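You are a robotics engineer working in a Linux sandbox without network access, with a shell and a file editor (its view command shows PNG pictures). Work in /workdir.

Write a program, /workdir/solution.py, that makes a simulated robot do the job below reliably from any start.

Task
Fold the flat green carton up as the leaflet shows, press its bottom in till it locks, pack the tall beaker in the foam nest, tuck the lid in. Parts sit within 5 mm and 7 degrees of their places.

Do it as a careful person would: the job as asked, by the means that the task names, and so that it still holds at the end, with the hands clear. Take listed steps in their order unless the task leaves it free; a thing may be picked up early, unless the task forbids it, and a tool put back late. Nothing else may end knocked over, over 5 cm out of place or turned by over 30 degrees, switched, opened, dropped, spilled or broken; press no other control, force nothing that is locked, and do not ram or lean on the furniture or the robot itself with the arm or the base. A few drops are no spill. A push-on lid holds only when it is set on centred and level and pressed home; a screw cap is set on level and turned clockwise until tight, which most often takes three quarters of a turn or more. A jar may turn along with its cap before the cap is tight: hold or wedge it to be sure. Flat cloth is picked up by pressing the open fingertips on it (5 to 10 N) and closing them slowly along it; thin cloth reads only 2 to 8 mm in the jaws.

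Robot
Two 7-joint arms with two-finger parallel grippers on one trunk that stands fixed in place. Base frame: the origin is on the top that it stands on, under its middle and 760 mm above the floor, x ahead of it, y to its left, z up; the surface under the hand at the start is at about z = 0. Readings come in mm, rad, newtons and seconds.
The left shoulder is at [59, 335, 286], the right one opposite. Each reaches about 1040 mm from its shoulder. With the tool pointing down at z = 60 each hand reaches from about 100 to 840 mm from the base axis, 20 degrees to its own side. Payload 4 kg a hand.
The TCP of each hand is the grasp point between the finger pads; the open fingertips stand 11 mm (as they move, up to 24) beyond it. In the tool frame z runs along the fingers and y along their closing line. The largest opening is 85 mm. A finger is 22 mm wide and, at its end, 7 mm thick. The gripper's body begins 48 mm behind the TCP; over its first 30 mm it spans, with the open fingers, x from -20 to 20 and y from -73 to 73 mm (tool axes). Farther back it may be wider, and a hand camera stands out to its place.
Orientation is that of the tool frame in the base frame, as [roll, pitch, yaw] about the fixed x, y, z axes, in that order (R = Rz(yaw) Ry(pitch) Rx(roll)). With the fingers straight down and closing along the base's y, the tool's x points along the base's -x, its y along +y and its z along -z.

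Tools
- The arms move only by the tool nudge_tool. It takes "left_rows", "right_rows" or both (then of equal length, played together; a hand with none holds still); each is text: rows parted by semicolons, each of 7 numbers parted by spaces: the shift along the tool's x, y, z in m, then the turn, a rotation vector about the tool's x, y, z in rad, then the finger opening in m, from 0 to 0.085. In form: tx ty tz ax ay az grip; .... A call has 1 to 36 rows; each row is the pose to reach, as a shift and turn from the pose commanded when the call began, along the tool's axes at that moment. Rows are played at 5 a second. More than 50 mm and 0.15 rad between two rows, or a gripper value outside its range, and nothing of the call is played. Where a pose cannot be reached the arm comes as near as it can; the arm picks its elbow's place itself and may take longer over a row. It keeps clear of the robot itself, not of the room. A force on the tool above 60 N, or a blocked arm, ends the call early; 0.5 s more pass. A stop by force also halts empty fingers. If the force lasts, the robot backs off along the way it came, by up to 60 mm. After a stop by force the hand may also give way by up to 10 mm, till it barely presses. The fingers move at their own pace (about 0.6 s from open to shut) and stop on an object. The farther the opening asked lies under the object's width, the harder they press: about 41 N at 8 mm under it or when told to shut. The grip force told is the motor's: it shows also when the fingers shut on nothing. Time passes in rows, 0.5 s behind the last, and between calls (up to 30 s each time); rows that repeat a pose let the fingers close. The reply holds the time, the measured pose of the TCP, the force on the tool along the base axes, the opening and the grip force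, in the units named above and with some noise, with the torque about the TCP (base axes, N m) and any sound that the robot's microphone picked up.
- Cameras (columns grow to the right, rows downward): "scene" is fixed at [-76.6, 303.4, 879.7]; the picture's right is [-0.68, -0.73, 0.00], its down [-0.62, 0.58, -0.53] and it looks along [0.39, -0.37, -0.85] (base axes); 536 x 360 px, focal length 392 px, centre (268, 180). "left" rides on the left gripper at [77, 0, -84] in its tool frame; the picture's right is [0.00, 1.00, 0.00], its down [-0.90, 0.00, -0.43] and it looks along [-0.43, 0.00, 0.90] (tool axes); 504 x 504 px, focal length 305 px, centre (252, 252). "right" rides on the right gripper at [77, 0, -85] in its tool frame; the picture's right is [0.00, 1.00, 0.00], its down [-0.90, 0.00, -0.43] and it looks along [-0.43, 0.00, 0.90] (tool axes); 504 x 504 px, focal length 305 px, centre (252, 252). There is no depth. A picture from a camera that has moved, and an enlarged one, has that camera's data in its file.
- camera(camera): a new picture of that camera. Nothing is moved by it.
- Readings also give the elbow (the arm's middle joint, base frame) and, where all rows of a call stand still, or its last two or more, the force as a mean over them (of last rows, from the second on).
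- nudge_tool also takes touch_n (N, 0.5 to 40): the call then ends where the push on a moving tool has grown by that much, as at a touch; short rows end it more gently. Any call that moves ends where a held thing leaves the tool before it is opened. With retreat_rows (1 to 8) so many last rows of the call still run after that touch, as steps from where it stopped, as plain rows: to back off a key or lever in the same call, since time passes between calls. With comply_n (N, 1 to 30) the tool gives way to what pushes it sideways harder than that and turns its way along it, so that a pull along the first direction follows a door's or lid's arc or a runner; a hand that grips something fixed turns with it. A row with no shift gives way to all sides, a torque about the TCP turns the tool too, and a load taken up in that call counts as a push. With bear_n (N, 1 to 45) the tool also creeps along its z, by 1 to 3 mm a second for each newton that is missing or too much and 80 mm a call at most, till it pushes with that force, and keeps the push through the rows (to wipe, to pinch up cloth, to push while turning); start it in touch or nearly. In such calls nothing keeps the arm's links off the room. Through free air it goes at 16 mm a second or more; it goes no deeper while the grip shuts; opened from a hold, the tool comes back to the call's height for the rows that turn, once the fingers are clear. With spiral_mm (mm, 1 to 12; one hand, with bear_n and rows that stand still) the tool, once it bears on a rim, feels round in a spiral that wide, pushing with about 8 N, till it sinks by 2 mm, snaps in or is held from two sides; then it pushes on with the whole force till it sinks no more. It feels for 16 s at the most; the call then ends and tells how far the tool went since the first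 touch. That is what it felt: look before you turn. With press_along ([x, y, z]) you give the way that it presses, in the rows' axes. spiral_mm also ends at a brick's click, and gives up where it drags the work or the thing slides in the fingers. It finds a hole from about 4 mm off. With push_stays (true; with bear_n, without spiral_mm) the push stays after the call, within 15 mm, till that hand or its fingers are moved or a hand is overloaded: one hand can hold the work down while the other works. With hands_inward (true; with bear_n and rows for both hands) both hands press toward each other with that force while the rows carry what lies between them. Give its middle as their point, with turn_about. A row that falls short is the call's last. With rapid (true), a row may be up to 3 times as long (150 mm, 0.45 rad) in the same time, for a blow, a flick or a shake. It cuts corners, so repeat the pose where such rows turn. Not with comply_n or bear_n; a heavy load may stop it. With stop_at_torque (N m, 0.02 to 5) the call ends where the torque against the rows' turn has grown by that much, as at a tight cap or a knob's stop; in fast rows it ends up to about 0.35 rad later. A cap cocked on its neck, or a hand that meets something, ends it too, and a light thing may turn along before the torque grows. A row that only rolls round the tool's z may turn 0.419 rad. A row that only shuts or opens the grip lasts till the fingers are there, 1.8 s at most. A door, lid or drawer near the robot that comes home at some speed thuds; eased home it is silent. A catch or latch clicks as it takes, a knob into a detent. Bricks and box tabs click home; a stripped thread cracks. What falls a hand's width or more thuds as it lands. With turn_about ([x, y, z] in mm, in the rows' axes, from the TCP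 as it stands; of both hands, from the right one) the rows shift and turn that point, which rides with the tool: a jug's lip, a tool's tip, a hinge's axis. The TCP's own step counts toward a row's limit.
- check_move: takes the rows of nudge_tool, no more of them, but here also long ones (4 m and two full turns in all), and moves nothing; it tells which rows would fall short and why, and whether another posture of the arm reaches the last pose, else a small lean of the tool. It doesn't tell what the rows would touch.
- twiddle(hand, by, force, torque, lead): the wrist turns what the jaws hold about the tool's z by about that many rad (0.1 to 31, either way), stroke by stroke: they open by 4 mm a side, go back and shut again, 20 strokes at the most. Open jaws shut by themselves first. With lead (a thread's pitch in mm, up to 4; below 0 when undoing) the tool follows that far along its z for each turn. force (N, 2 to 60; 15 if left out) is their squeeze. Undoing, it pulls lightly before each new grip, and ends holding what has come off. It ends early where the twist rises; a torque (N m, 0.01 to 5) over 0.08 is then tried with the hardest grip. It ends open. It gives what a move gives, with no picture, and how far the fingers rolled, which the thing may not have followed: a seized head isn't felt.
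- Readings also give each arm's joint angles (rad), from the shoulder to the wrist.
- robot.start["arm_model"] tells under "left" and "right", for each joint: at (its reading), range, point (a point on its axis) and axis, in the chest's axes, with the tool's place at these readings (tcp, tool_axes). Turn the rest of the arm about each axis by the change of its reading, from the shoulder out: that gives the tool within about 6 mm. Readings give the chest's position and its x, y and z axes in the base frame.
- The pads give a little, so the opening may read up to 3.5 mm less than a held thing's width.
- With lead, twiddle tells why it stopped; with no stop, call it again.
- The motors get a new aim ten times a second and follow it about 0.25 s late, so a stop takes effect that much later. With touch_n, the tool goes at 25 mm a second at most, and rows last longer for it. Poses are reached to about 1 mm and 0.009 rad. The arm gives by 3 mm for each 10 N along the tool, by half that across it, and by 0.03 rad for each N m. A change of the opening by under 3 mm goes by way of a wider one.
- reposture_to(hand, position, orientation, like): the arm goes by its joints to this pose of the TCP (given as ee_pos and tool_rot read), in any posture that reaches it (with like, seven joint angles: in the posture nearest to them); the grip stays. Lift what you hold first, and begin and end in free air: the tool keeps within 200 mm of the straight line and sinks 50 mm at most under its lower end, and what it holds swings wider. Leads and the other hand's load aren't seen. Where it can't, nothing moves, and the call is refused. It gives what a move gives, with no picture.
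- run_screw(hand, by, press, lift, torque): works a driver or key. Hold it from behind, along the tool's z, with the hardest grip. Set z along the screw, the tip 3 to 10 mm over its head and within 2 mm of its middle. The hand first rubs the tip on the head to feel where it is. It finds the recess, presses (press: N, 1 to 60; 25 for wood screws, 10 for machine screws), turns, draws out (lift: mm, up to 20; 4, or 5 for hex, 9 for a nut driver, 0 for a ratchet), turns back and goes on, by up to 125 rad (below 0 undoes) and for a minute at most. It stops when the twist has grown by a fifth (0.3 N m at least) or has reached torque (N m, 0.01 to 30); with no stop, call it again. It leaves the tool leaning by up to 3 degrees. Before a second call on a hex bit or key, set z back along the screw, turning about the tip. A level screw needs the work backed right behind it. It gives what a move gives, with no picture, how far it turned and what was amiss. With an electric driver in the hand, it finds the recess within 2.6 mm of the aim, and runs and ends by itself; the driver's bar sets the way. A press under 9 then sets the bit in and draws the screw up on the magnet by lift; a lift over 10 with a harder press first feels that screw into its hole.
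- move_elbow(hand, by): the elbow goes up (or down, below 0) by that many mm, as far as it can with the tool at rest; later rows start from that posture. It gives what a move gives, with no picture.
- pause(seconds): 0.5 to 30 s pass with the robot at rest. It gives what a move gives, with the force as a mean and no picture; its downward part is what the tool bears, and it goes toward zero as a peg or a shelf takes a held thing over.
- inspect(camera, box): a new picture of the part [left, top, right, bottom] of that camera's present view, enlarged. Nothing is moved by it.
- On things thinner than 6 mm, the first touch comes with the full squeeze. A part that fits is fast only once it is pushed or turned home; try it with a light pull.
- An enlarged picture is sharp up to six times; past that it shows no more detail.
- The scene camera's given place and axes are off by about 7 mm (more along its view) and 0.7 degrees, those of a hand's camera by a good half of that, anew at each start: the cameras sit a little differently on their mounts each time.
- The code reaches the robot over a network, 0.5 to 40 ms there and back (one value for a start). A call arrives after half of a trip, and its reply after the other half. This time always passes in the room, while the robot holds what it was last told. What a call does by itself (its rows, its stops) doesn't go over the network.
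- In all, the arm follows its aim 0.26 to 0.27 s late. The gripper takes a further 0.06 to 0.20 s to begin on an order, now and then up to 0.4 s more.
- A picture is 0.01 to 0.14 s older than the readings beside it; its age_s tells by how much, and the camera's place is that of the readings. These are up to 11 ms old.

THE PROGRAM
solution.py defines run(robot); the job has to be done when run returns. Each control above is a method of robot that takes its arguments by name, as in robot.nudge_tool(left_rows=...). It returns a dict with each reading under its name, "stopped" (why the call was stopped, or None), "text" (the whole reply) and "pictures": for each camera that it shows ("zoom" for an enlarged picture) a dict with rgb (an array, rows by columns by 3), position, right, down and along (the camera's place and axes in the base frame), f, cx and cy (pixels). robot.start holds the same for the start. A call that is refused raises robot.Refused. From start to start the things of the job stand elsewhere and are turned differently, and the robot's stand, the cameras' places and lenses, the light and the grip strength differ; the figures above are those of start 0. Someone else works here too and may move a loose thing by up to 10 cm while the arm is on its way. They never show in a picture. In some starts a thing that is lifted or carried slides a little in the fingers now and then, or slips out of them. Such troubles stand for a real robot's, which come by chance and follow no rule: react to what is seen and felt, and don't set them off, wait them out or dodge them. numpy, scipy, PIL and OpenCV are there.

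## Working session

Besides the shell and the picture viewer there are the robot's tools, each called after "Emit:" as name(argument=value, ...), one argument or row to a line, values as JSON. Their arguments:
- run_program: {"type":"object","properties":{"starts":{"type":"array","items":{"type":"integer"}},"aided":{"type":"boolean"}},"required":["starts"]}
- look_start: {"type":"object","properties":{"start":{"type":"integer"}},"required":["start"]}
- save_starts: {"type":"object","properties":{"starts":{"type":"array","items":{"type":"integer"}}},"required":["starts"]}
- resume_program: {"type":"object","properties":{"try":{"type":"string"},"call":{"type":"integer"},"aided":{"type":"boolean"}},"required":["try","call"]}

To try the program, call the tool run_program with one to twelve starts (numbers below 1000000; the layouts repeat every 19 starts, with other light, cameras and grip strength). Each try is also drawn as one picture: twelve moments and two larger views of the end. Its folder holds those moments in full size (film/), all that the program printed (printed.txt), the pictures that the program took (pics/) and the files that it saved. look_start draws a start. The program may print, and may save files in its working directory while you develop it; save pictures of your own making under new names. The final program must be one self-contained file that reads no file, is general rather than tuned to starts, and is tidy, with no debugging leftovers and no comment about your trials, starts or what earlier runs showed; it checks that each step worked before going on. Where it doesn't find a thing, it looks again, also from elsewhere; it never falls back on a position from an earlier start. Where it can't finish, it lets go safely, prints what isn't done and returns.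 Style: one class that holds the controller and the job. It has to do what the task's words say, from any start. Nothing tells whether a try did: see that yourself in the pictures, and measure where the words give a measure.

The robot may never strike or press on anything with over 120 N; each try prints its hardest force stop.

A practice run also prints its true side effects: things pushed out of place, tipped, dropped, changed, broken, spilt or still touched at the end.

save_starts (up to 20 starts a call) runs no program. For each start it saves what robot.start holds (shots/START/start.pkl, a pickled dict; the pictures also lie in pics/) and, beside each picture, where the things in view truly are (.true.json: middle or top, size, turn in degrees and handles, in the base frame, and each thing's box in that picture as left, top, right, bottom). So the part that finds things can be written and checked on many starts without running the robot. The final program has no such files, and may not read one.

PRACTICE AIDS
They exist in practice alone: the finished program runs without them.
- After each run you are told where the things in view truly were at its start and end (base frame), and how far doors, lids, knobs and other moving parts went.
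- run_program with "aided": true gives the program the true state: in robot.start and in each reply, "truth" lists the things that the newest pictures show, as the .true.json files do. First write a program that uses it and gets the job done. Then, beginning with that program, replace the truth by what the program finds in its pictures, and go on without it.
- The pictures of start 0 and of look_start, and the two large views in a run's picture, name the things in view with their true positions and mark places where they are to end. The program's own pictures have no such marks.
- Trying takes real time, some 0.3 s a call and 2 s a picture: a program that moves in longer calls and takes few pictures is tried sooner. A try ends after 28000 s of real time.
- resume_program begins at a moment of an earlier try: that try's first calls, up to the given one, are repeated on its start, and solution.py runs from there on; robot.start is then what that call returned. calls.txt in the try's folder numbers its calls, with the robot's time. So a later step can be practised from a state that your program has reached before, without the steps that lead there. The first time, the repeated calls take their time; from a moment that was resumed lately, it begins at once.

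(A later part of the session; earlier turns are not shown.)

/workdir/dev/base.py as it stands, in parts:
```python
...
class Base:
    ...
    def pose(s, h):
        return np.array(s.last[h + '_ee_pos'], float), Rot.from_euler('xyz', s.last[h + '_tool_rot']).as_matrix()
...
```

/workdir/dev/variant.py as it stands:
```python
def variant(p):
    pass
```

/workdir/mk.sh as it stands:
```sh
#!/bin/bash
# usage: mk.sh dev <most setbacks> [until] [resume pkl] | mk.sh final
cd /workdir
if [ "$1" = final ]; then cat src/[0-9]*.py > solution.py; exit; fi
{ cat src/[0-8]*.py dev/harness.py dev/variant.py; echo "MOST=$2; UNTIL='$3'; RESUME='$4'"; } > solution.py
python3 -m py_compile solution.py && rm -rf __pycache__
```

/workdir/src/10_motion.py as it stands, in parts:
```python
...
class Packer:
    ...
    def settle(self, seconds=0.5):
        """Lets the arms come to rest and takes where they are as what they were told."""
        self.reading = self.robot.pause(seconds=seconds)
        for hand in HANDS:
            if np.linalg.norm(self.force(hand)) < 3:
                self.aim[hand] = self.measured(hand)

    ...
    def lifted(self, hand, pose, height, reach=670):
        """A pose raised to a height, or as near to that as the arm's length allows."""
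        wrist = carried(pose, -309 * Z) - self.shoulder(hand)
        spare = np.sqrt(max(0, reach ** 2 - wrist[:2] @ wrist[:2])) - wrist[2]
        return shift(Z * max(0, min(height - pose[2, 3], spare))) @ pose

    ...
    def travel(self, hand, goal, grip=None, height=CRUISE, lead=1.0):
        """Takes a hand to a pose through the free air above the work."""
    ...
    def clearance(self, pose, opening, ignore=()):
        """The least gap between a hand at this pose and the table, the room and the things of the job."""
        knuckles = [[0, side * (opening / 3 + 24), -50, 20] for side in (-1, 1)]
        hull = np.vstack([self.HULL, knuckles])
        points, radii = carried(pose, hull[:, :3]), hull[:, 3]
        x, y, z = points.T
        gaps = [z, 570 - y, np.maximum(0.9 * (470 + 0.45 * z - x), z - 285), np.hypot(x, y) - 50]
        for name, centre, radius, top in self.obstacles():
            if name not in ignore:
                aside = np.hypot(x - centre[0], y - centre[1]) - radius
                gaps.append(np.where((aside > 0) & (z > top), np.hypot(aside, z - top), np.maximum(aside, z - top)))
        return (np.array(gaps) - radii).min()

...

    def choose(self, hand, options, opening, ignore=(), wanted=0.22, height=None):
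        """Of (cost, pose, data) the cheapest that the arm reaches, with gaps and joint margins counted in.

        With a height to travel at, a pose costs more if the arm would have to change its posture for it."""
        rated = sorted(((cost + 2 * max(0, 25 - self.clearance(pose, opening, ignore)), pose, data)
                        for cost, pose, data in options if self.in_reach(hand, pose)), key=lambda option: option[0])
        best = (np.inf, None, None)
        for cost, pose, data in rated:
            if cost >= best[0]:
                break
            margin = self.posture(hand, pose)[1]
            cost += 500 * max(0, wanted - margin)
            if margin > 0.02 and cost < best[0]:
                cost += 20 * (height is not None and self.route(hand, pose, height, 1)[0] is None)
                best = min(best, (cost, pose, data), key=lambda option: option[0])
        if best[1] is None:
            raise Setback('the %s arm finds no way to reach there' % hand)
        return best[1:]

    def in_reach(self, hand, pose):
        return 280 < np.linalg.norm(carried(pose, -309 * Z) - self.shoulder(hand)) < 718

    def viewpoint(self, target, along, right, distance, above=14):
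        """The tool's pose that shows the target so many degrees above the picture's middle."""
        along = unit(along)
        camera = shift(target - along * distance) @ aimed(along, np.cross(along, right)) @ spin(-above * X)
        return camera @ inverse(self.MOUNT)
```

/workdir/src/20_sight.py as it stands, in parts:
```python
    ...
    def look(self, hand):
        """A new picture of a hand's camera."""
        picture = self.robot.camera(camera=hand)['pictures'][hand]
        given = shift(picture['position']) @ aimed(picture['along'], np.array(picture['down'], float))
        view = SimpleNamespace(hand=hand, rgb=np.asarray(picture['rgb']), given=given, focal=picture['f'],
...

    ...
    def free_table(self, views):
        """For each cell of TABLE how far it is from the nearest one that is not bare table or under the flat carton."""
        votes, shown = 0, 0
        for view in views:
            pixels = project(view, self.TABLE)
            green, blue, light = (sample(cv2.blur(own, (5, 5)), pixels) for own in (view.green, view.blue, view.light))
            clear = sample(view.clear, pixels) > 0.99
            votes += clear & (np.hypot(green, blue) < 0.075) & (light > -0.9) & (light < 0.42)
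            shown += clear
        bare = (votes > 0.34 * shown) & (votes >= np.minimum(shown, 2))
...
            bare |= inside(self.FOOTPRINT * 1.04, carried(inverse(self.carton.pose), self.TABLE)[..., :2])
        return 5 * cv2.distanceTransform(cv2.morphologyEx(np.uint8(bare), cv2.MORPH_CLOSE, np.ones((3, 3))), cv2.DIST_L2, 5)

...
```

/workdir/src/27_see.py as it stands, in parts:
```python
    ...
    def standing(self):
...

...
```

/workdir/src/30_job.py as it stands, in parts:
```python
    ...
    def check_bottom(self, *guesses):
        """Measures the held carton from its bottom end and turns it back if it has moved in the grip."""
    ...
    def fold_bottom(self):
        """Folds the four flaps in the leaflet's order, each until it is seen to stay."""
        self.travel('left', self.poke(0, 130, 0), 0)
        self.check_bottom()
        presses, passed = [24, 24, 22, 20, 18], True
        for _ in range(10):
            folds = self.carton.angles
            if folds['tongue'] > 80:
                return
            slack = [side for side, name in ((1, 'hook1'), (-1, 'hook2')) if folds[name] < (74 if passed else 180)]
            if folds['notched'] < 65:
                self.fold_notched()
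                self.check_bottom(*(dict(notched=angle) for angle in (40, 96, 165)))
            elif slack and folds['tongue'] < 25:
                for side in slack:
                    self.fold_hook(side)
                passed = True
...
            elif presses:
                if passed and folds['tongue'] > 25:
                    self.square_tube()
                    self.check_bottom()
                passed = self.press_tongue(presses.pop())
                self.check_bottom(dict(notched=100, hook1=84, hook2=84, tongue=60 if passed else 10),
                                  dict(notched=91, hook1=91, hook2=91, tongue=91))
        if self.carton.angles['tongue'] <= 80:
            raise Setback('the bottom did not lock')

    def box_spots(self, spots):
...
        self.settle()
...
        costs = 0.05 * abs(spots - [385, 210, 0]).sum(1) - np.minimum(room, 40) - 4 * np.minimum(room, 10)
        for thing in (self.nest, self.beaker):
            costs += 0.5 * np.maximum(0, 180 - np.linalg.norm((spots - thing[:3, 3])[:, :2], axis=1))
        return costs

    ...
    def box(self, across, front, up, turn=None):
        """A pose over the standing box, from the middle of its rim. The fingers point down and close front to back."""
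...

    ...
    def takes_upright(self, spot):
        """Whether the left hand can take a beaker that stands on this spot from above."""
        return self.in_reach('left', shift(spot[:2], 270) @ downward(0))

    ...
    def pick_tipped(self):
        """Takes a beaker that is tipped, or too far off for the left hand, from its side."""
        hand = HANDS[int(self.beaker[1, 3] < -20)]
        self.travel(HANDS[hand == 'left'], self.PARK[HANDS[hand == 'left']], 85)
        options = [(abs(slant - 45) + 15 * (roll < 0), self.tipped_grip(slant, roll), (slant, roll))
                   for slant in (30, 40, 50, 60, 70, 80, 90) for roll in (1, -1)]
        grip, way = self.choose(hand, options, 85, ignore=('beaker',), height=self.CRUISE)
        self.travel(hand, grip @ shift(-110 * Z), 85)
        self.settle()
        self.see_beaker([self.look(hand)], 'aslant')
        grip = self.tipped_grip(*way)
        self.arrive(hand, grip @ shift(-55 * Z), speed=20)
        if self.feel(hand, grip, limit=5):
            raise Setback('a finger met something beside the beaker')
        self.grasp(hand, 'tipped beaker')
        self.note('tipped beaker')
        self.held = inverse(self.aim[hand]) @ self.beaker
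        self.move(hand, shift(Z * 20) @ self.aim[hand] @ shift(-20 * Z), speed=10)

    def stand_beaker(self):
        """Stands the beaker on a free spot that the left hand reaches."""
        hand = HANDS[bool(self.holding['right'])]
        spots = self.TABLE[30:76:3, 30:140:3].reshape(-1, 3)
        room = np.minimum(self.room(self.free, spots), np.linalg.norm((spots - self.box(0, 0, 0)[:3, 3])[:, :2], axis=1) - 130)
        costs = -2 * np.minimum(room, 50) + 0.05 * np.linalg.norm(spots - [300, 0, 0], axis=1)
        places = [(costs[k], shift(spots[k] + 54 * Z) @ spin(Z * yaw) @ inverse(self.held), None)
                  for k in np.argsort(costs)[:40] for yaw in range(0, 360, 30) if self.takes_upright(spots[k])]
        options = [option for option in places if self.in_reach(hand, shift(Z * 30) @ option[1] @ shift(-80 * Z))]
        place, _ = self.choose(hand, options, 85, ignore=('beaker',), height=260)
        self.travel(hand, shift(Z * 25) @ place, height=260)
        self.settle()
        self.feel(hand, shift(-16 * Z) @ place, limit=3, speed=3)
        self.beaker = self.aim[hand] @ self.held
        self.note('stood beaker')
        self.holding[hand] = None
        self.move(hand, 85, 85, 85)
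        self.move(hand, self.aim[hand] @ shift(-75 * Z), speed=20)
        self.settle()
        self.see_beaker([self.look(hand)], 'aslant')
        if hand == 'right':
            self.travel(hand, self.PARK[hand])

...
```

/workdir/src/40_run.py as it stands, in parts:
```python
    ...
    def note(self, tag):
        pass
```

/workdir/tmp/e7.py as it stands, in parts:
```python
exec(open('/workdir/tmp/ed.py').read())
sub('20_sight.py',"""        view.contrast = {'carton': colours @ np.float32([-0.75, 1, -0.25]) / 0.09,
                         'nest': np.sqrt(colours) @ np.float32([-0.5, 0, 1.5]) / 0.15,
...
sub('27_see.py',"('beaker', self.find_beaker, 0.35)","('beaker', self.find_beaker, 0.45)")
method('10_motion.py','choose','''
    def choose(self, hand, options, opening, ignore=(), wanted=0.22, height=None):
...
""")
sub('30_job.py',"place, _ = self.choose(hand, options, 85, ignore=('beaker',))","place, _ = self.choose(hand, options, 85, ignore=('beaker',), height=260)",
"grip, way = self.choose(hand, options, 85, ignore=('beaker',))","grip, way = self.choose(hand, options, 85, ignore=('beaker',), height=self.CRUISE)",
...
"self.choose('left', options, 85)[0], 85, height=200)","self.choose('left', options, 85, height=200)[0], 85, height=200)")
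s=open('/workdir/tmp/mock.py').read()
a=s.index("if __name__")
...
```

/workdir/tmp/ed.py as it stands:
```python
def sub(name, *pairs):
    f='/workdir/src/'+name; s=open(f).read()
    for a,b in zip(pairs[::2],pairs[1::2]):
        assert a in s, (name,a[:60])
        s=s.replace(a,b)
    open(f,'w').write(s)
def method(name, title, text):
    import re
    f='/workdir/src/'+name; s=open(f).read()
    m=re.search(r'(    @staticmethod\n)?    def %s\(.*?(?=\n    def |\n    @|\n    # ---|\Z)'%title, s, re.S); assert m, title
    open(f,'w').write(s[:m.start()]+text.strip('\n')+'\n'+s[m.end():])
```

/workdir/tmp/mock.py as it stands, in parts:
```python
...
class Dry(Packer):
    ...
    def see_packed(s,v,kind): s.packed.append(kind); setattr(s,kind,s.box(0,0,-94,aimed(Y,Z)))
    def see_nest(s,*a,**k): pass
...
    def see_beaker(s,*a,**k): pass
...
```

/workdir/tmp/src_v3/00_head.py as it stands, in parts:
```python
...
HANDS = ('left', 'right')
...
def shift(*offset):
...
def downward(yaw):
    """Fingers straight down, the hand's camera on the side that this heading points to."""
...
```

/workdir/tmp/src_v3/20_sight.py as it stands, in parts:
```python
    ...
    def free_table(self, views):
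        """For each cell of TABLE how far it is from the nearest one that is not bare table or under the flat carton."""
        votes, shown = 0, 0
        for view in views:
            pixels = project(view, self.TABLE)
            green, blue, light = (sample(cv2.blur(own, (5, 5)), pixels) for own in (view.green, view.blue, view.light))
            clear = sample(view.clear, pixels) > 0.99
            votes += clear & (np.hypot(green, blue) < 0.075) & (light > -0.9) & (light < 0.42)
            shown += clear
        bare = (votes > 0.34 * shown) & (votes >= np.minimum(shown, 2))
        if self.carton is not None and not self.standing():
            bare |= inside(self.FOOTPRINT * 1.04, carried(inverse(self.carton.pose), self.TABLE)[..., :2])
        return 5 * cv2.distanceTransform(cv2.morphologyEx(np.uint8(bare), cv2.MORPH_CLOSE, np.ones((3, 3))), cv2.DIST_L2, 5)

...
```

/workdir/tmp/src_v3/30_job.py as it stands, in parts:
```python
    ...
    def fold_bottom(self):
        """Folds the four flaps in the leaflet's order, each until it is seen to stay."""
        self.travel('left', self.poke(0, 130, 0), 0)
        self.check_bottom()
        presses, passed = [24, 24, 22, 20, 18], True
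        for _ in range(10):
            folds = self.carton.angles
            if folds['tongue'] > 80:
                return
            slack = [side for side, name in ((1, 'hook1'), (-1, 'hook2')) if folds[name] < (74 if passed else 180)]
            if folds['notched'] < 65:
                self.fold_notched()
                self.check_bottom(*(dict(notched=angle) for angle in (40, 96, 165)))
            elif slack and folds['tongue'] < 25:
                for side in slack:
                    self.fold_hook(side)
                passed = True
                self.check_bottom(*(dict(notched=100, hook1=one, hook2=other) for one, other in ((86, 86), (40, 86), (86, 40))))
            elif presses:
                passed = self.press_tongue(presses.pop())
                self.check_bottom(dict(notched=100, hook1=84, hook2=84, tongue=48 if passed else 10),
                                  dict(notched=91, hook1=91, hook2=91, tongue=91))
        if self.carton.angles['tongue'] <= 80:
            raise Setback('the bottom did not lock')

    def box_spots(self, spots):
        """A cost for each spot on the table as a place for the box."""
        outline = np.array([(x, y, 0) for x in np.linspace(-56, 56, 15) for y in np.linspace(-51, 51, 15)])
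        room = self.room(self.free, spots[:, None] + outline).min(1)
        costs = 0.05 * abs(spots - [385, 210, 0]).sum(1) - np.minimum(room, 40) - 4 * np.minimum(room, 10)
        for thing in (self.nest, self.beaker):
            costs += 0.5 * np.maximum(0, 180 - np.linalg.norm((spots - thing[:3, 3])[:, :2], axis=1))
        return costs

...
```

Emit:
run_program(
  starts=[2017,2019,2015,2013],
  aided=true,
)

```text
start 2017: the program ran to its end; ended at 290 s after 185 calls; force stops 0; side effects: beaker carton front is still touched; beaker carton dust r is still touched; picture: runs/046_start2017/film.png
truly, at the start (base frame, mm): foam nest middle [241.0, -90.0, 32.0], turned -18.0 degrees; tall beaker middle [478.0, -95.0, 50.0], turned 85.0 degrees; tuck flap middle [607.0, 213.0, 235.0], turned to 63.0 degrees (shut 90.0, open 0.0); front wall middle [611.0, 213.0, 178.0], turned to 89.9 degrees (shut 0.0, open 90.0); lid middle [660.0, 213.0, 242.0], turned to 87.2 degrees (shut 90.0, open -15.0); tuck flap middle [620.0, 96.0, 267.0], turned to 87.0 degrees (shut 90.0, open 0.0); second dust flap middle [663.0, 131.0, 242.0], turned to 80.0 degrees (shut 90.0, open 0.0); other side wall middle [662.0, 267.0, 180.0], turned to 89.9 degrees (shut 0.0, open 90.0); front wall middle [616.0, 96.0, 178.0], turned to 89.9 degrees (shut 0.0, open 90.0); side wall middle [660.0, 158.0, 179.0], turned to 89.9 degrees (shut 0.0, open 90.0); tuck flap middle [613.0, 217.0, 111.0], turned to 58.0 degrees (shut 90.0, open 0.0); other side wall middle [666.0, 151.0, 179.0], turned to 89.9 degrees (shut 0.0, open 90.0); notched bottom flap middle [641.0, 213.0, 122.0], turned to 89.9 degrees (shut 90.0, open 0.0); tuck flap middle [622.0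, -21.0, 270.0], turned to 78.0 degrees (shut 90.0, open 0.0); lid middle [669.0, 96.0, 258.0], turned to 68.5 degrees (shut 90.0, open -15.0); tuck flap middle [620.0, 335.0, 133.0], turned to 86.0 degrees (shut 90.0, open 0.0)
truly, at the end (base frame, mm): green beaker carton middle [410.0, -43.0, 316.0], turned 175.0 degrees; foam nest middle [241.0, -90.0, 32.0], turned -18.0 degrees; tall beaker middle [478.0, -95.0, 50.0], turned 85.0 degrees; green beaker carton front wall middle [409.0, -42.0, 416.0], turned to 89.0 degrees (shut 90.0, open 4.0); green beaker carton side wall middle [355.0, -38.0, 367.0], turned to 89.0 degrees (shut 90.0, open 4.0); green beaker carton first dust flap middle [345.0, -117.0, 369.0], turned to -9.0 degrees (shut 90.0, open 0.0); green beaker carton notched bottom flap middle [414.0, 14.0, 386.0], turned to 90.0 degrees (shut 90.0, open 0.0); green beaker carton first hooked bottom flap middle [380.0, 17.0, 351.0], turned to 90.4 degrees (shut 90.0, open 0.0); green beaker carton other side wall middle [464.0, -47.0, 365.0], turned to 89.0 degrees (shut 90.0, open 4.0); green beaker carton bottom tongue flap middle [415.0, 15.0, 343.0], turned to 89.9 degrees (shut 90.0, open 0.0); green beaker carton second dust flap middle [457.0, -127.0, 368.0], turned to 0.0 degrees (shut 90.0, open 0.0); green beaker carton second hooked bottom flap middle [449.0, 12.0, 350.0], turned to 90.4 degrees (shut 90.0, open 0.0); green beaker carton lid middle [401.0, -152.0, 314.0], turned to -2.9 degrees (shut 90.0, open 0.0); tuck flap middle [620.0, 96.0, 267.0], turned to 87.0 degrees (shut 90.0, open 0.0); tuck flap middle [607.0, 213.0, 235.0], turned to 63.0 degrees (shut 90.0, open 0.0); tuck flap middle [622.0, -21.0, 270.0], turned to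 78.0 degrees (shut 90.0, open 0.0)
truly, parts that move: tuck flap turns from 90 (shut) to 0 (open) degrees: 63 at the start, 63 to 63 on the way, 63 at the end; front wall turns from 0 (shut) to 90 (open) degrees: 89.9 at the start, 89.9 to 89.9 on the way, 89.9 at the end; lid turns from 90 (shut) to -15 (open) degrees: 87.2 at the start, 87.2 to 87.2 on the way, 87.2 at the end; tuck flap turns from 90 (shut) to 0 (open) degrees: 87 at the start, 87 to 87 on the way, 87 at the end; second dust flap turns from 90 (shut) to 0 (open) degrees: 80 at the start, 80 to 80 on the way, 80 at the end; other side wall turns from 0 (shut) to 90 (open) degrees: 89.9 at the start, 89.9 to 89.9 on the way, 89.9 at the end; front wall turns from 0 (shut) to 90 (open) degrees: 89.9 at the start, 89.9 to 89.9 on the way, 89.9 at the end; side wall turns from 0 (shut) to 90 (open) degrees: 89.9 at the start, 89.9 to 90 on the way, 89.9 at the end

start 2019: the program ran to its end; ended at 292 s after 183 calls; force stops 0; side effects: beaker carton front is still touched; beaker carton dust r is still touched; picture: runs/046_start2019/film.png
truly, at the start (base frame, mm): green beaker carton middle [228.0, 299.0, 0.0], turned -160.0 degrees; foam nest middle [166.0, -10.0, 31.0], turned 175.0 degrees; tall beaker middle [323.0, 46.0, 54.0], turned -111.0 degrees; tuck flap middle [557.0, 313.0, 235.0], turned to 63.0 degrees (shut 90.0, open 0.0); tuck flap middle [572.0, 79.0, 270.0], turned to 78.0 degrees (shut 90.0, open 0.0); tuck flap middle [570.0, 435.0, 133.0], turned to 86.0 degrees (shut 90.0, open 0.0); second dust flap middle [608.0, 347.0, 239.0], turned to 88.5 degrees (shut 90.0, open 0.0); tuck flap middle [569.0, 551.0, 141.0], turned to 87.0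 degrees (shut 90.0, open 0.0); front wall middle [561.0, 313.0, 178.0], turned to 89.9 degrees (shut 0.0, open 90.0); other side wall middle [612.0, 367.0, 180.0], turned to 89.9 degrees (shut 0.0, open 90.0); front wall middle [568.0, 79.0, 178.0], turned to 90.0 degrees (shut 0.0, open 90.0); lid middle [610.0, 313.0, 242.0], turned to 87.2 degrees (shut 90.0, open -15.0); lid middle [620.0, 433.0, 131.0], turned to 76.5 degrees (shut 90.0, open -15.0); first dust flap middle [615.0, 44.0, 242.0], turned to 80.0 degrees (shut 90.0, open 0.0); first dust flap middle [611.0, 515.0, 121.0], turned to 82.0 degrees (shut 90.0, open 0.0); lid middle [622.0, 78.0, 259.0], turned to 67.0 degrees (shut 90.0, open -15.0)
truly, at the end (base frame, mm): green beaker carton middle [415.0, -43.0, 316.0], turned 176.0 degrees; foam nest middle [166.0, -10.0, 31.0], turned 175.0 degrees; tall beaker middle [323.0, 46.0, 54.0], turned -111.0 degrees; green beaker carton front wall middle [414.0, -41.0, 415.0], turned to 89.3 degrees (shut 90.0, open 4.0); green beaker carton side wall middle [360.0, -39.0, 365.0], turned to 89.3 degrees (shut 90.0, open 4.0); green beaker carton first dust flap middle [348.0, -117.0, 368.0], turned to -17.6 degrees (shut 90.0, open 0.0); green beaker carton notched bottom flap middle [418.0, 14.0, 385.0], turned to 90.0 degrees (shut 90.0, open 0.0); green beaker carton first hooked bottom flap middle [384.0, 17.0, 350.0], turned to 90.3 degrees (shut 90.0, open 0.0); green beaker carton other side wall middle [469.0, -47.0, 365.0], turned to 89.3 degrees (shut 90.0, open 4.0); green beaker carton bottom tongue flap middle [419.0, 15.0, 342.0], turned to 89.9 degrees (shut 90.0, open 0.0); green beaker carton second dust flap middle [463.0, -126.0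, 368.0], turned to 0.8 degrees (shut 90.0, open 0.0); green beaker carton second hooked bottom flap middle [453.0, 12.0, 349.0], turned to 90.3 degrees (shut 90.0, open 0.0); green beaker carton lid middle [407.0, -152.0, 314.0], turned to -2.3 degrees (shut 90.0, open 0.0); green beaker carton tuck flap middle [403.0, -210.0, 311.0], turned to 0.3 degrees (shut 90.0, open 0.0); tuck flap middle [572.0, 79.0, 270.0], turned to 78.0 degrees (shut 90.0, open 0.0); lid middle [619.0, 196.0, 258.0], turned to 68.5 degrees (shut 90.0, open -15.0)
truly, parts that move: tuck flap turns from 90 (shut) to 0 (open) degrees: 63 at the start, 63 to 63 on the way, 63 at the end; tuck flap turns from 90 (shut) to 0 (open) degrees: 78 at the start, 78 to 78 on the way, 78 at the end; tuck flap turns from 90 (shut) to 0 (open) degrees: 86 at the start, 86 to 86 on the way, 86 at the end; second dust flap turns from 90 (shut) to 0 (open) degrees: 88.5 at the start, 80 to 88.5 on the way, 80 at the end; tuck flap turns from 90 (shut) to 0 (open) degrees: 87 at the start, 87 to 87 on the way, 87 at the end; front wall turns from 0 (shut) to 90 (open) degrees: 89.9 at the start, 89.9 to 89.9 on the way, 89.9 at the end; other side wall turns from 0 (shut) to 90 (open) degrees: 89.9 at the start, 89.9 to 90 on the way, 89.9 at the end; front wall turns from 0 (shut) to 90 (open) degrees: 90 at the start, 90 to 90 on the way, 90 at the end

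start 2015: the program ran to its end; ended at 267 s after 167 calls; force stops 0; side effects: beaker carton front is still touched; beaker carton dust r is still touched; picture: runs/046_start2015/film.png
truly, at the start (base frame, mm): green beaker carton middle [335.0, 315.0, 0.0], turned -149.0 degrees; foam nest middle [159.0, 25.0, 32.0], turned -32.0 degrees; tall beaker middle [333.0, -46.0, 54.0], turned 85.0 degrees; tuck flap middle [568.0, 501.0, 141.0], turned to 87.0 degrees (shut 90.0, open 0.0); tuck flap middle [570.0, 385.0, 133.0], turned to 86.0 degrees (shut 90.0, open 0.0); lid middle [618.0, 499.0, 135.0], turned to 72.0 degrees (shut 90.0, open -15.0); tuck flap middle [572.0, 29.0, 270.0], turned to 78.0 degrees (shut 90.0, open 0.0); first dust flap middle [611.0, 465.0, 121.0], turned to 82.0 degrees (shut 90.0, open 0.0); tuck flap middle [570.0, 146.0, 267.0], turned to 87.0 degrees (shut 90.0, open 0.0); second dust flap middle [614.0, 534.0, 121.0], turned to 82.0 degrees (shut 90.0, open 0.0); front wall middle [568.0, 29.0, 178.0], turned to 90.0 degrees (shut 0.0, open 90.0); second dust flap middle [616.0, 418.0, 121.0], turned to 84.5 degrees (shut 90.0, open 0.0); lid middle [620.0, 383.0, 131.0], turned to 76.5 degrees (shut 90.0, open -15.0); front wall middle [566.0, 146.0, 178.0], turned to 89.9 degrees (shut 0.0, open 90.0); second dust flap middle [608.0, 297.0, 239.0], turned to 88.5 degrees (shut 90.0, open 0.0); other side wall middle [612.0, 317.0, 180.0], turned to 89.9 degrees (shut 0.0, open 90.0)
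truly, at the end (base frame, mm): green beaker carton middle [404.0, -33.0, 316.0], turned 175.0 degrees; foam nest middle [159.0, 25.0, 32.0], turned -32.0 degrees; tall beaker middle [333.0, -46.0, 54.0], turned 85.0 degrees; green beaker carton front wall middle [404.0, -36.0, 415.0], turned to 89.7 degrees (shut 90.0, open 4.0); green beaker carton side wall middle [350.0, -30.0, 366.0], turned to 89.7 degrees (shut 90.0, open 4.0); green beaker carton first dust flap middle [337.0, -108.0, 365.0], turned to -18.6 degrees (shut 90.0, open 0.0); green beaker carton notched bottom flap middle [409.0, 20.0, 388.0], turned to 89.9 degrees (shut 90.0, open 0.0); green beaker carton first hooked bottom flap middle [374.0, 26.0, 353.0], turned to 90.2 degrees (shut 90.0, open 0.0); green beaker carton other side wall middle [458.0, -40.0, 365.0], turned to 89.7 degrees (shut 90.0, open 4.0); green beaker carton bottom tongue flap middle [409.0, 24.0, 345.0], turned to 89.8 degrees (shut 90.0, open 0.0); green beaker carton second dust flap middle [452.0, -119.0, 364.0], turned to 0.0 degrees (shut 90.0, open 0.0); green beaker carton second hooked bottom flap middle [444.0, 20.0, 352.0], turned to 90.2 degrees (shut 90.0, open 0.0); tuck flap middle [570.0, 146.0, 267.0], turned to 87.0 degrees (shut 90.0, open 0.0); tuck flap middle [572.0, 29.0, 270.0], turned to 78.0 degrees (shut 90.0, open 0.0); tuck flap middle [557.0, 263.0, 235.0], turned to 63.0 degrees (shut 90.0, open 0.0); lid middle [619.0, 146.0, 258.0], turned to 68.5 degrees (shut 90.0, open -15.0)
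truly, parts that move: tuck flap turns from 90 (shut) to 0 (open) degrees: 87 at the start, 87 to 87 on the way, 87 at the end; tuck flap turns from 90 (shut) to 0 (open) degrees: 86 at the start, 86 to 86 on the way, 86 at the end; lid turns from 90 (shut) to -15 (open) degrees: 72 at the start, 72 to 72 on the way, 72 at the end; tuck flap turns from 90 (shut) to 0 (open) degrees: 78 at the start, 78 to 78 on the way, 78 at the end; first dust flap turns from 90 (shut) to 0 (open) degrees: 82 at the start, 80 to 82 on the way, 80 at the end; tuck flap turns from 90 (shut) to 0 (open) degrees: 87 at the start, 87 to 87 on the way, 87 at the end; second dust flap turns from 90 (shut) to 0 (open) degrees: 82 at the start, 82 to 82 on the way, 82 at the end; front wall turns from 0 (shut) to 90 (open) degrees: 90 at the start, 90 to 90 on the way, 90 at the end

start 2013: the program ran to its end; ended at 266 s after 172 calls; force stops 0; side effects: beaker carton front is still touched; beaker carton dust r is still touched; picture: runs/046_start2013/film.png
truly, at the start (base frame, mm): green beaker carton middle [424.0, 188.0, 0.0], turned 6.0 degrees; foam nest middle [211.0, -56.0, 32.0], turned 115.0 degrees; tall beaker middle [467.0, -102.0, 46.0], turned -108.0 degrees; tuck flap middle [607.0, 213.0, 235.0], turned to 63.0 degrees (shut 90.0, open 0.0); front wall middle [611.0, 213.0, 178.0], turned to 89.9 degrees (shut 0.0, open 90.0); lid middle [660.0, 213.0, 242.0], turned to 87.2 degrees (shut 90.0, open -15.0); other side wall middle [662.0, 267.0, 180.0], turned to 89.9 degrees (shut 0.0, open 90.0); tuck flap middle [613.0, 217.0, 111.0], turned to 58.0 degrees (shut 90.0, open 0.0); tuck flap middle [620.0, 335.0, 133.0], turned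 to 86.0 degrees (shut 90.0, open 0.0); notched bottom flap middle [641.0, 213.0, 122.0], turned to 89.9 degrees (shut 90.0, open 0.0); side wall middle [660.0, 158.0, 179.0], turned to 89.9 degrees (shut 0.0, open 90.0); second dust flap middle [664.0, 251.0, 119.0], turned to 89.9 degrees (shut 90.0, open 0.0); other side wall middle [666.0, 151.0, 179.0], turned to 89.9 degrees (shut 0.0, open 90.0); tuck flap middle [620.0, 96.0, 267.0], turned to 87.0 degrees (shut 90.0, open 0.0); first dust flap middle [665.0, 299.0, 121.0], turned to 84.5 degrees (shut 90.0, open 0.0); lid middle [667.0, 217.0, 120.0], turned to 90.1 degrees (shut 90.0, open -15.0)
truly, at the end (base frame, mm): green beaker carton middle [409.0, -43.0, 316.0], turned 176.0 degrees; foam nest middle [211.0, -56.0, 32.0], turned 115.0 degrees; tall beaker middle [467.0, -102.0, 46.0], turned -108.0 degrees; green beaker carton front wall middle [410.0, -41.0, 416.0], turned to 90.0 degrees (shut 90.0, open 4.0); green beaker carton side wall middle [355.0, -39.0, 367.0], turned to 90.0 degrees (shut 90.0, open 4.0); green beaker carton first dust flap middle [345.0, -117.0, 369.0], turned to -12.4 degrees (shut 90.0, open 0.0); green beaker carton notched bottom flap middle [413.0, 14.0, 386.0], turned to 90.0 degrees (shut 90.0, open 0.0); green beaker carton first hooked bottom flap middle [378.0, 18.0, 351.0], turned to 90.2 degrees (shut 90.0, open 0.0); green beaker carton other side wall middle [464.0, -46.0, 365.0], turned to 90.0 degrees (shut 90.0, open 4.0); green beaker carton bottom tongue flap middle [413.0, 16.0, 343.0], turned to 89.8 degrees (shut 90.0, open 0.0); green beaker carton second dust flap middle [458.0, -126.0, 368.0], turned to 0.0 degrees (shut 90.0, open 0.0); green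 beaker carton second hooked bottom flap middle [448.0, 13.0, 350.0], turned to 90.2 degrees (shut 90.0, open 0.0); green beaker carton lid middle [401.0, -152.0, 314.0], turned to -2.6 degrees (shut 90.0, open 0.0); green beaker carton tuck flap middle [397.0, -210.0, 311.0], turned to 0.0 degrees (shut 90.0, open 0.0); tuck flap middle [620.0, 96.0, 267.0], turned to 87.0 degrees (shut 90.0, open 0.0); tuck flap middle [622.0, -21.0, 270.0], turned to 78.0 degrees (shut 90.0, open 0.0)
truly, parts that move: tuck flap turns from 90 (shut) to 0 (open) degrees: 63 at the start, 63 to 63 on the way, 63 at the end; front wall turns from 0 (shut) to 90 (open) degrees: 89.9 at the start, 89.9 to 90 on the way, 89.9 at the end; lid turns from 90 (shut) to -15 (open) degrees: 87.2 at the start, 87.2 to 87.2 on the way, 87.2 at the end; other side wall turns from 0 (shut) to 90 (open) degrees: 89.9 at the start, 89.9 to 89.9 on the way, 89.9 at the end; tuck flap turns from 90 (shut) to 0 (open) degrees: 58 at the start, 58 to 58 on the way, 58 at the end; tuck flap turns from 90 (shut) to 0 (open) degrees: 86 at the start, 86 to 86 on the way, 86 at the end; notched bottom flap turns from 90 (shut) to 0 (open) degrees: 89.9 at the start, 89.8 to 89.9 on the way, 89.9 at the end; side wall turns from 0 (shut) to 90 (open) degrees: 89.9 at the start, 89.9 to 90 on the way, 90 at the end
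```

```bash
cd /workdir && for s in 2017 2019 2015 2013; do tmp/lg.sh 046_start$s fold_bottom zzz 150 "^ (c[0-9]|hook|tongue|rubbed|notched|end)" | sed -E 's/\(\[.*//; s/d1=[-0-9]+ //; s/lid=[-0-9]+ //'; done
```

```text
fold_bottom 55
 see c64 held 0.78/201 moved [-1 1 -1] err 0 [0 0 1]
 gap 0.89 c64 n=6 tube=91 
 see c78 held 0.61/114 0.63/113 0.57/96 moved [1 2 0] err 0 0 n=88 d1=-18(-12)
 gap 0.03 c78 n=88 tube=91 
 see c94 held 0.47/81 0.35/49 0.47/82 moved [0 1 1] err [-0.2 1 0.4] 0 n=119 h2=45(151) d1=-18(-4)
 gap 0.04 c94 h1=91 h2=151 n=120 
 see c106 held 0.49/80 0.36/48 0.51/80 moved [0 -1 0] err 0 0 n=88(120) h1=93 h2=30(153) d1=-17(-4)
 gap 0.04 c106 h1=91 h2=153 n=120 
 see c118 held 0.50/88 0.36/48 0.48/84 moved [0 1 0] err 0 0 n=119 h1=91 h2=86(152) d1=-17(-4)
 gap 0.04 c118 h1=91 h2=152 n=120 
 see c132 held 0.52/81 0.64/76 err 0 [0 0 1] n=120 h1=91 h2=81(147) tg=60(45) d1=-17(-4)
 gap 0.04 c132 h1=91 h2=147 n=120 tg=45 
 squared 3.8 c136 h1=91 h2=93 n=92 tg=45 
 see c144 held 0.72/132 moved [4 -2 0] err 0 0 tg=59(45) d1=-17(-7)
 gap 0.04 c144 h1=91 h2=93 n=91 tg=45 
 see c158 held 0.70/133 0.69/88 err 0 [0 0 1] n=110 h1=93 h2=95 tg=60(54) d1=-17(-7)
 gap 0.04 c158 h1=93 h2=95 n=110 tg=54 
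 squared 3 c162 h1=93 h2=93 n=91 tg=54 tube=91 
 see c170 held 0.71/124 moved [4 -2 0] err 0 0 tg=61(54) d1=-17(-8)
 gap 0.05 c170 h1=92 h2=92 n=91 tg=54 
 see c184 held 0.64/106 0.76/108 err 0 0 n=88 h1=91 h2=91 tg=91 d1=-17(-9)
 gap 0.77 c184 
stand_box 185
UNFINISHED 289.7
fold_bottom 66
 see c75 held 0.86/237 moved [1 1 0] err 0 0
 gap 0.91 c75 n=7 tube=91 
 see c89 held 0.57/87 0.57/89 0.57/88 moved [1 0 0] err 0 0 n=89
 gap 0.05 c89 n=89 tube=91 
 see c105 held 0.63/138 0.45/76 0.62/139 moved [0 1 0] err 0 0 n=117 h1=89 h2=36(148)
 gap 0.07 c105 h1=91 h2=148 n=120 
 see c117 held 0.61/126 0.42/67 0.59/123 err 0 0 n=117 h2=86(156)
 gap 0.07 c117 h1=91 h2=156 n=120 
 see c131 held 0.66/131 0.71/91 err 0 0 n=117 h1=89 h2=78(148) tg=60(45)
 gap 0.06 c131 h1=91 h2=148 n=120 tg=45 
 squared 1.8 c135 h1=91 h2=99 n=97 tg=45 tube=91 
 see c143 held 0.78/153 moved [4 -2 0] err 0 0 tg=60(45)
 gap 0.07 c143 h1=91 h2=96 n=93 tg=45 tube=91 
 see c157 held 0.75/144 0.72/97 err 0 0 n=92 h1=89 h2=94 tg=60(54)
 gap 0.07 c157 h1=91 h2=96 n=93 tg=54 
 squared 1.8 c160 h1=91 h2=96 n=93 tg=54 tube=91 
 see c168 held 0.83/170 moved [0 0 -1] err 0 0 tg=60(54)
 gap 0.07 c168 h1=91 h2=96 n=93 tg=54 tube=91 
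 see c182 held 0.78/149 0.92/160 err 0 0 n=93 h1=91 h2=91 tg=91
 gap 0.78 c182 
stand_box 183
UNFINISHED 291.6
fold_bottom 62
 see c71 held 0.78/210 moved [0 1 -1] err 0 0 d1=-15(-21)
 gap 0.86 c71 n=4 
 see c84 held 0.64/117 0.66/121 0.64/115 moved [1 0 0] err 0 0 n=89
 gap 0.02 c84 n=89 
 see c100 held 0.80/185 0.65/127 0.68/137 moved [-1 1 1] err 0 0 h1=92 h2=89
 gap 0.04 c100 h1=94 h2=92 n=92 
 see c114 held 0.86/179 0.81/125 err 0 0 tg=61(45)
 gap 0.03 c114 h1=91 h2=91 tg=45 
 squared 1.6 c118 h1=91 h2=91 tg=45 tube=91 
 see c126 held 0.82/159 moved [4 -2 0] err 0 0 tg=62(45)
 gap 0.04 c126 h1=91 h2=91 tg=45 tube=91 
 see c140 held 0.81/156 0.85/152 err 0 0 n=91 h1=92 h2=89 tg=62(55)
 gap 0.04 c140 h1=95 h2=92 n=92 tg=55 
 squared 1.7 c144 h1=94 h2=92 n=92 tg=55 tube=91 
 see c152 held 0.78/160 moved [4 -1 0] err 0 0
 gap 0.04 c152 h1=94 h2=92 n=92 tg=55 tube=91 
 see c166 held 0.76/137 0.94/168 err 0 [0 0 1] h1=91 h2=91 tg=91
 gap 0.74 c166 
stand_box 167
UNFINISHED 267.2
fold_bottom 67
 see c75 held 0.80/219 moved [0 1 -1] err 0 0
 gap 0.80 c75 n=7 tube=92 
 see c89 held 0.58/84 0.57/82 0.39/38 moved [1 1 1] err 0 0 n=109 d1=-18(-13)
 gap 0.03 c89 n=109 tube=91 
 see c105 held 0.56/104 0.43/61 0.52/97 err 0 0 n=117 h1=95 h2=86(153)
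 gap 0.03 c105 h1=96 h2=153 n=120 
 see c119 held 0.76/148 0.73/107 err 0 0 n=92 h1=93 h2=92 tg=61(44)
 gap 0.04 c119 h1=94 h2=93 n=92 tg=44 
 squared 2.1 c123 h1=93 h2=93 n=92 tg=44 tube=91 
 see c131 held 0.74/142 moved [4 -1 0] err 0 0 tg=60(44) d1=-17(-11)
 gap 0.03 c131 h1=93 h2=93 n=92 tg=44 tube=91 
 see c145 held 0.70/122 0.78/124 moved [0 -1 -1] err [-0.7 -1.8 0.2] 0 n=89 h1=91 h2=91 tg=91(54)
 gap 0.04 c145 h1=94 h2=93 n=92 tg=54 
 squared 2.2 c149 h1=93 h2=93 n=92 tg=54 tube=91 
 see c157 held 0.85/166 moved [4 0 0] err 0 0 tg=63(54) d1=-17(-10)
 gap 0.04 c157 h1=93 h2=93 n=92 tg=54 tube=91 
 see c171 held 0.66/113 0.82/134 moved [0 0 1] err 0 [0 0 1] n=89 h1=91 h2=91 tg=91
 gap 0.68 c171 
stand_box 172
UNFINISHED 265.9
```

```bash
cd /workdir && export OMP_NUM_THREADS=1 OPENBLAS_NUM_THREADS=1; printf 'def variant(p):\n    pass\n' > dev/variant.py; python3 - <<'E'
exec(open('/workdir/tmp/ed.py').read())
sub('30_job.py',"""                self.check_bottom(*(dict(notched=100, hook1=one, hook2=other) for one, other in ((86, 86), (40, 86), (86, 40))))
""","""                self.check_bottom(*(dict(notched=notched, hook1=one, hook2=other)
                                    for notched, one, other in ((95, 90, 90), (120, 90, 150), (95, 40, 90), (95, 90, 40))))
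""","""        outline = np.array([(x, y, 0) for x in np.linspace(-56, 56, 15) for y in np.linspace(-51, 51, 15)])
        room = self.room(self.free, spots[:, None] + outline).min(1)
""","""        self.travel('left', self.viewpoint(np.array([385, 185, 0]), (0, -0.35, -1), downward(90)[:3, 1], 440), 85)
        self.settle()
        free = np.minimum(self.free, self.free_table([self.look('left')]))
        footprint = np.array([(x, y, 0) for x in np.linspace(-56, 56, 15) for y in np.linspace(-51, 51, 15)])
        room = self.room(free, spots[:, None] + footprint).min(1)
        self.note('room %s' % [np.int32(r) for r in (room.max(), self.room(self.free, spots[:, None] + footprint).min(1).max())])
""",'''"""A cost for each spot on the table as a place for the box."""''','''"""Looks at the table once more and gives each spot a cost as a place for the box."""''')
sub('20_sight.py',"if self.carton is not None and not self.standing():\n            bare","if self.carton.pose[2, 3] < 20:\n            bare")
E
grep -n "see_packed\|def see_carton" tmp/mock.py | head -3
python3 - <<'E'
s=open('/workdir/tmp/mock.py').read()
s=s.replace("    def see_nest(s,*a,**k): pass","    def see_nest(s,*a,**k): pass\n    def see_lock(s,*a): pass")
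open('/workdir/tmp/mock.py','w').write(s)
E
python3 tmp/mock.py $(seq 0 9) > tmp/o1 2>&1 & python3 tmp/mock.py $(seq 10 18) > tmp/o2 2>&1; wait; cat tmp/o1 tmp/o2 | cut -c1-220
```

```text
55:    def see_carton(s,v,mode,*g):
57:    def see_packed(s,v,kind): s.packed.append(kind); setattr(s,kind,s.box(0,0,-94,aimed(Y,Z)))
0 True 341 cpu2 [344 -71] 0 -138 pick_carton:llimit -0.01 [367 27 251.] q7
1 True 351 cpu2 [333 -46] 0 85 
2 True 337 cpu2 [ 418 -169] 0 -132 
3 True 377 cpu3 [478 -95] 41 85 
4 True 378 cpu4 [ 320 -261] 89 2 stand_beaker:rlimit -0.03 [288 69 300.] q6
5 True 347 cpu2 [323  46] 0 -111 survey:lwindow 573
6 True 339 cpu2 [389  11] 0 137 
7 True 351 cpu2 [371  66] 0 52 
8 True 354 cpu2 [439 134] 0 -166 
9 True 356 cpu2 [ 340 -157] 0 87 fold_bottom:lwindow 527
<string>:1278: UserWarning: Gimbal lock detected. Setting third angle to zero since it is not possible to uniquely determine all angles.
<string>:400: UserWarning: Gimbal lock detected. Setting third angle to zero since it is not possible to uniquely determine all angles.
<string>:226: UserWarning: Gimbal lock detected. Setting third angle to zero since it is not possible to uniquely determine all angles.
<string>:259: UserWarning: Gimbal lock detected. Setting third angle to zero since it is not possible to uniquely determine all angles.
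<string>:353: UserWarning: Gimbal lock detected. Setting third angle to zero since it is not possible to uniquely determine all angles.
10 True 348 cpu2 [326 -71] 0 -165 
11 True 344 cpu2 [336  36] 0 90 
12 True 332 cpu1 [ 393 -141] 0 -90 
13 True 337 cpu2 [366  45] 0 104 
14 True 345 cpu2 [351  91] 0 -157 
15 True 330 cpu1 [372  25] 0 92 
16 True 340 cpu2 [303 -68] 0 -70 
17 True 362 cpu2 [319  87] 0 69 
18 True 422 cpu5 [ 467 -102] 54 -108 stand_beaker:rREPOSTURE [271 30 260.] | stand_beaker:rlimit -0.23 [271 30 260.] q4
```

```bash
cd /workdir && export OMP_NUM_THREADS=1 OPENBLAS_NUM_THREADS=1; python3 - <<'E'
exec(open('/workdir/tmp/ed.py').read())
sub('10_motion.py',"        gaps = [z, 570 - y,","        clutter = 45 * (hull[:, 2] < -80) * (self.room(self.free, points) < radii / 2)\n        gaps = [z - clutter, 570 - y,",
"for cost, pose, data in options if self.in_reach(hand, pose)), key=lambda option: option[0])",
"for cost, pose, data in options\n                        if self.in_reach(hand, pose) and self.in_reach(hand, self.lifted(hand, pose, height))),\n                       key=lambda option: option[0])",
"wanted=0.22, height=None)","wanted=0.22, height=0)","(height is not None and self.route","(height > 0 and self.route")
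sub('30_job.py',"abs(slant - 45) + 15 * (roll < 0)","abs(slant - 45) + 3 * max(0, slant - 60) + 15 * (roll < 0)")
E
python3 tmp/mock.py 3 4 18 $(seq 19 38) > tmp/o1 2>&1 & python3 tmp/mock.py $(seq 39 60) > tmp/o2 2>&1; wait; cat tmp/o1 tmp/o2 | grep -v Gimbal | cut -c1-220
```

```text
3 True 376 cpu2 [478 -95] 41 85 
4 True 378 cpu4 [ 320 -261] 89 2 stand_beaker:rlimit -0.03 [288 69 300.] q6
18 True 400 cpu3 [ 467 -102] 54 -108 
24 True 377 cpu3 [ 265 -143] 90 115 survey:lwindow 573 | pick_carton:llimit -0.00 [267 145 95.] q7
26 False 277 cpu2 [346  59] 90 -117 pick_beaker SETBACK the left arm finds no way to reach there
27 True 389 cpu5 [349  87] 90 160 stand_beaker:llimit -0.09 [292 -67 59.] q6 | pick_beaker:llimit -0.24 [283 -83 105.] q6 | pick_beaker:lREPOSTURE [325 -10 300.]
28 True 374 cpu2 [ 421 -334] 90 103 squeeze_tuck:llimit -0.02 [385 -21 274.] q6
29 True 406 cpu6 [ 318 -326] 90 -94 pick_carton:lREPOSTURE [180 -20 200.] | fold_bottom:llimit -0.03 [435 153 425.] q6 | stand_beaker:rREPOSTURE [340 -19 260.] | stand_beaker:rlimit -0.04 [340 -19 136.] q7
32 True 399 cpu3 [397  79] 90 -15 bend_tuck:lwindow 597 | squeeze_tuck:lREPOSTURE [385 129 300.]
33 False 266 cpu2 [384  31] 90 6 pick_beaker SETBACK the left arm finds no way to reach there
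36 False 265 cpu2 [417  33] 90 -129 pick_beaker SETBACK the left arm finds no way to reach there
37 True 374 cpu3 [ 336 -164] 90 -141 stand_beaker:rREPOSTURE [331 40 260.]
39 False 281 cpu3 [352   5] 90 60 pick_beaker SETBACK the left arm finds no way to reach there
42 True 389 cpu3 [ 408 -331] 90 -18 pick_tipped:rlimit -0.00 [ 418 -335  69.] q7 | stand_beaker:rlimit -0.07 [221 48 258.] q6 | stand_beaker:rREPOSTURE [ 380 -400 400.]
43 True 380 cpu4 [356  18] 90 -18 survey:lwindow 573
45 False 279 cpu2 [357 -95] 90 62 pick_carton:llimit -0.01 [458 323 120.] q7 | pick_carton:lREPOSTURE [390 110 420.] | pick_nest:llimit -0.00 [193 62 93.] q7 | pick_beaker SETBACK the left arm finds no way to reach there
46 True 379 cpu5 [407 120] 90 89 pick_beaker:llimit -0.08 [273 -89 245.] q6 | pick_beaker:lREPOSTURE [310 -25 300.]
48 True 391 cpu3 [ 345 -259] 90 -104 pick_carton:lREPOSTURE [192 -16 200.] | fold_bottom:llimit -0.01 [435 153 425.] q6
49 False 289 cpu6 [ 429 -160] 90 -140 stand_beaker:rlimit -0.00 [195 192 92.] q7 | pick_beaker SETBACK the left arm finds no way to reach there
50 True 386 cpu3 [ 385 -170] 90 -84 stand_beaker:rlimit -0.12 [273 84 271.] q6 | stand_beaker:rREPOSTURE [ 380 -400 400.]
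52 True 399 cpu5 [331  37] 90 161 insert_nest:llimit -0.00 [332 325 176.] q4 | stand_beaker:llimit -0.11 [ 270 -109  77.] q6 | pick_beaker:llimit -0.15 [ 270 -109 111.] q6 | pick_beaker:lREPOSTURE [310 -40 300.]
55 False 286 cpu2 [420 -44] 90 -3 pick_beaker SETBACK the left arm finds no way to reach there
56 True 405 cpu3 [ 314 -202] 90 -86 stand_beaker:rlimit -0.08 [288 54 93.] q3 | stand_beaker:rREPOSTURE [ 380 -400 400.]
57 True 375 cpu5 [ 380 -267] 90 -59 stand_beaker:rlimit -0.13 [288 84 260.] q6
59 True 399 cpu5 [ 427 -243] 90 156 stand_beaker:rlimit -0.13 [210 104 77.] q6
```

```bash
cd /workdir && export OMP_NUM_THREADS=1 OPENBLAS_NUM_THREADS=1; python3 - <<'E'
exec(open('/workdir/tmp/ed.py').read())
sub('30_job.py',"return self.in_reach('left', shift(spot[:2], 270) @ downward(0))","return all(self.in_reach('left', shift(spot[:2], height) @ downward(0)) for height in (70, 270))",
"for k in np.argsort(costs)[:40] for yaw in range(0, 360, 30) if self.takes_upright(spots[k])]","for k in [k for k in np.argsort(costs) if self.takes_upright(spots[k])][:40] for yaw in range(0, 360, 30)]")
E
python3 tmp/mock.py 26 33 36 39 45 49 55 27 > tmp/o1 2>&1 & python3 tmp/mock.py $(seq 61 80) > tmp/o2 2>&1; wait; cat tmp/o1 tmp/o2 | grep -v Gimbal | cut -c1-220; ./mk.sh dev 12
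```

```text
45 True 386 cpu3 [357 -95] 90 62 pick_carton:llimit -0.01 [458 323 120.] q7 | pick_carton:lREPOSTURE [390 110 420.] | pick_nest:llimit -0.00 [193 62 93.] q7
49 True 403 cpu4 [ 429 -160] 90 -140 stand_beaker:rREPOSTURE [227 115 260.] | stand_beaker:rlimit -0.01 [166 150 300.] q6
27 True 389 cpu5 [349  87] 90 160 stand_beaker:llimit -0.08 [307 -67 60.] q6 | pick_beaker:llimit -0.22 [298 -83 105.] q6 | pick_beaker:lREPOSTURE [340 -10 300.]
61 True 382 cpu5 [ 424 -322] 90 67 stand_beaker:rlimit -0.12 [288 69 300.] q6
62 True 330 cpu2 [360  78] 0 0 survey:lwindow 573
63 True 338 cpu2 [367   2] 0 0 open_tube:llimit -0.01 [468 119 462.] q6
64 True 399 cpu3 [ 362 -118] 90 -168 stand_beaker:rlimit -0.05 [163 167 190.] q6
66 False 233 cpu1 [ 328 -340] 90 147 pick_tipped SETBACK the right arm finds no way to reach there
67 True 385 cpu3 [ 365 -147] 90 148 pick_carton:lREPOSTURE [194 -40 200.]
70 False 232 cpu1 [ 250 -126] 90 -96 pick_tipped SETBACK the right arm finds no way to reach there
71 True 395 cpu2 [350  89] 90 -166 pick_tipped:llimit -0.00 [331 85 40.] q7
72 False 234 cpu1 [ 259 -203] 90 163 open_tube:llimit -0.00 [468 119 462.] q6 | pick_tipped SETBACK the right arm finds no way to reach there
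74 True 371 cpu6 [384  36] 90 100 pick_beaker:llimit -0.03 [300 -79 146.] q6
75 True 414 cpu3 [424 -61] 90 -175 pick_tipped:rlimit -0.00 [386 -65 63.] q7
78 True 379 cpu4 [ 308 -282] 90 62 stand_beaker:rREPOSTURE [340 -19 260.] | stand_beaker:rlimit -0.04 [340 -19 136.] q7
```

```bash
cd /workdir && export OMP_NUM_THREADS=1 OPENBLAS_NUM_THREADS=1; python3 - <<'E'
exec(open('/workdir/tmp/ed.py').read())
sub('30_job.py',"""        hand = HANDS[int(self.beaker[1, 3] < -20)]
""","""        hand = HANDS[(int(self.beaker[1, 3] < -20) + self.tries['pick_tipped'] - 1) % 2]
""",'''from its side."""''','''from its side.

        The nearer hand tries first, then they take turns."""''')
E
./mk.sh dev 12; rm -rf tmp/src_v4; cp -r src tmp/src_v4
```

```text
(no output)
```

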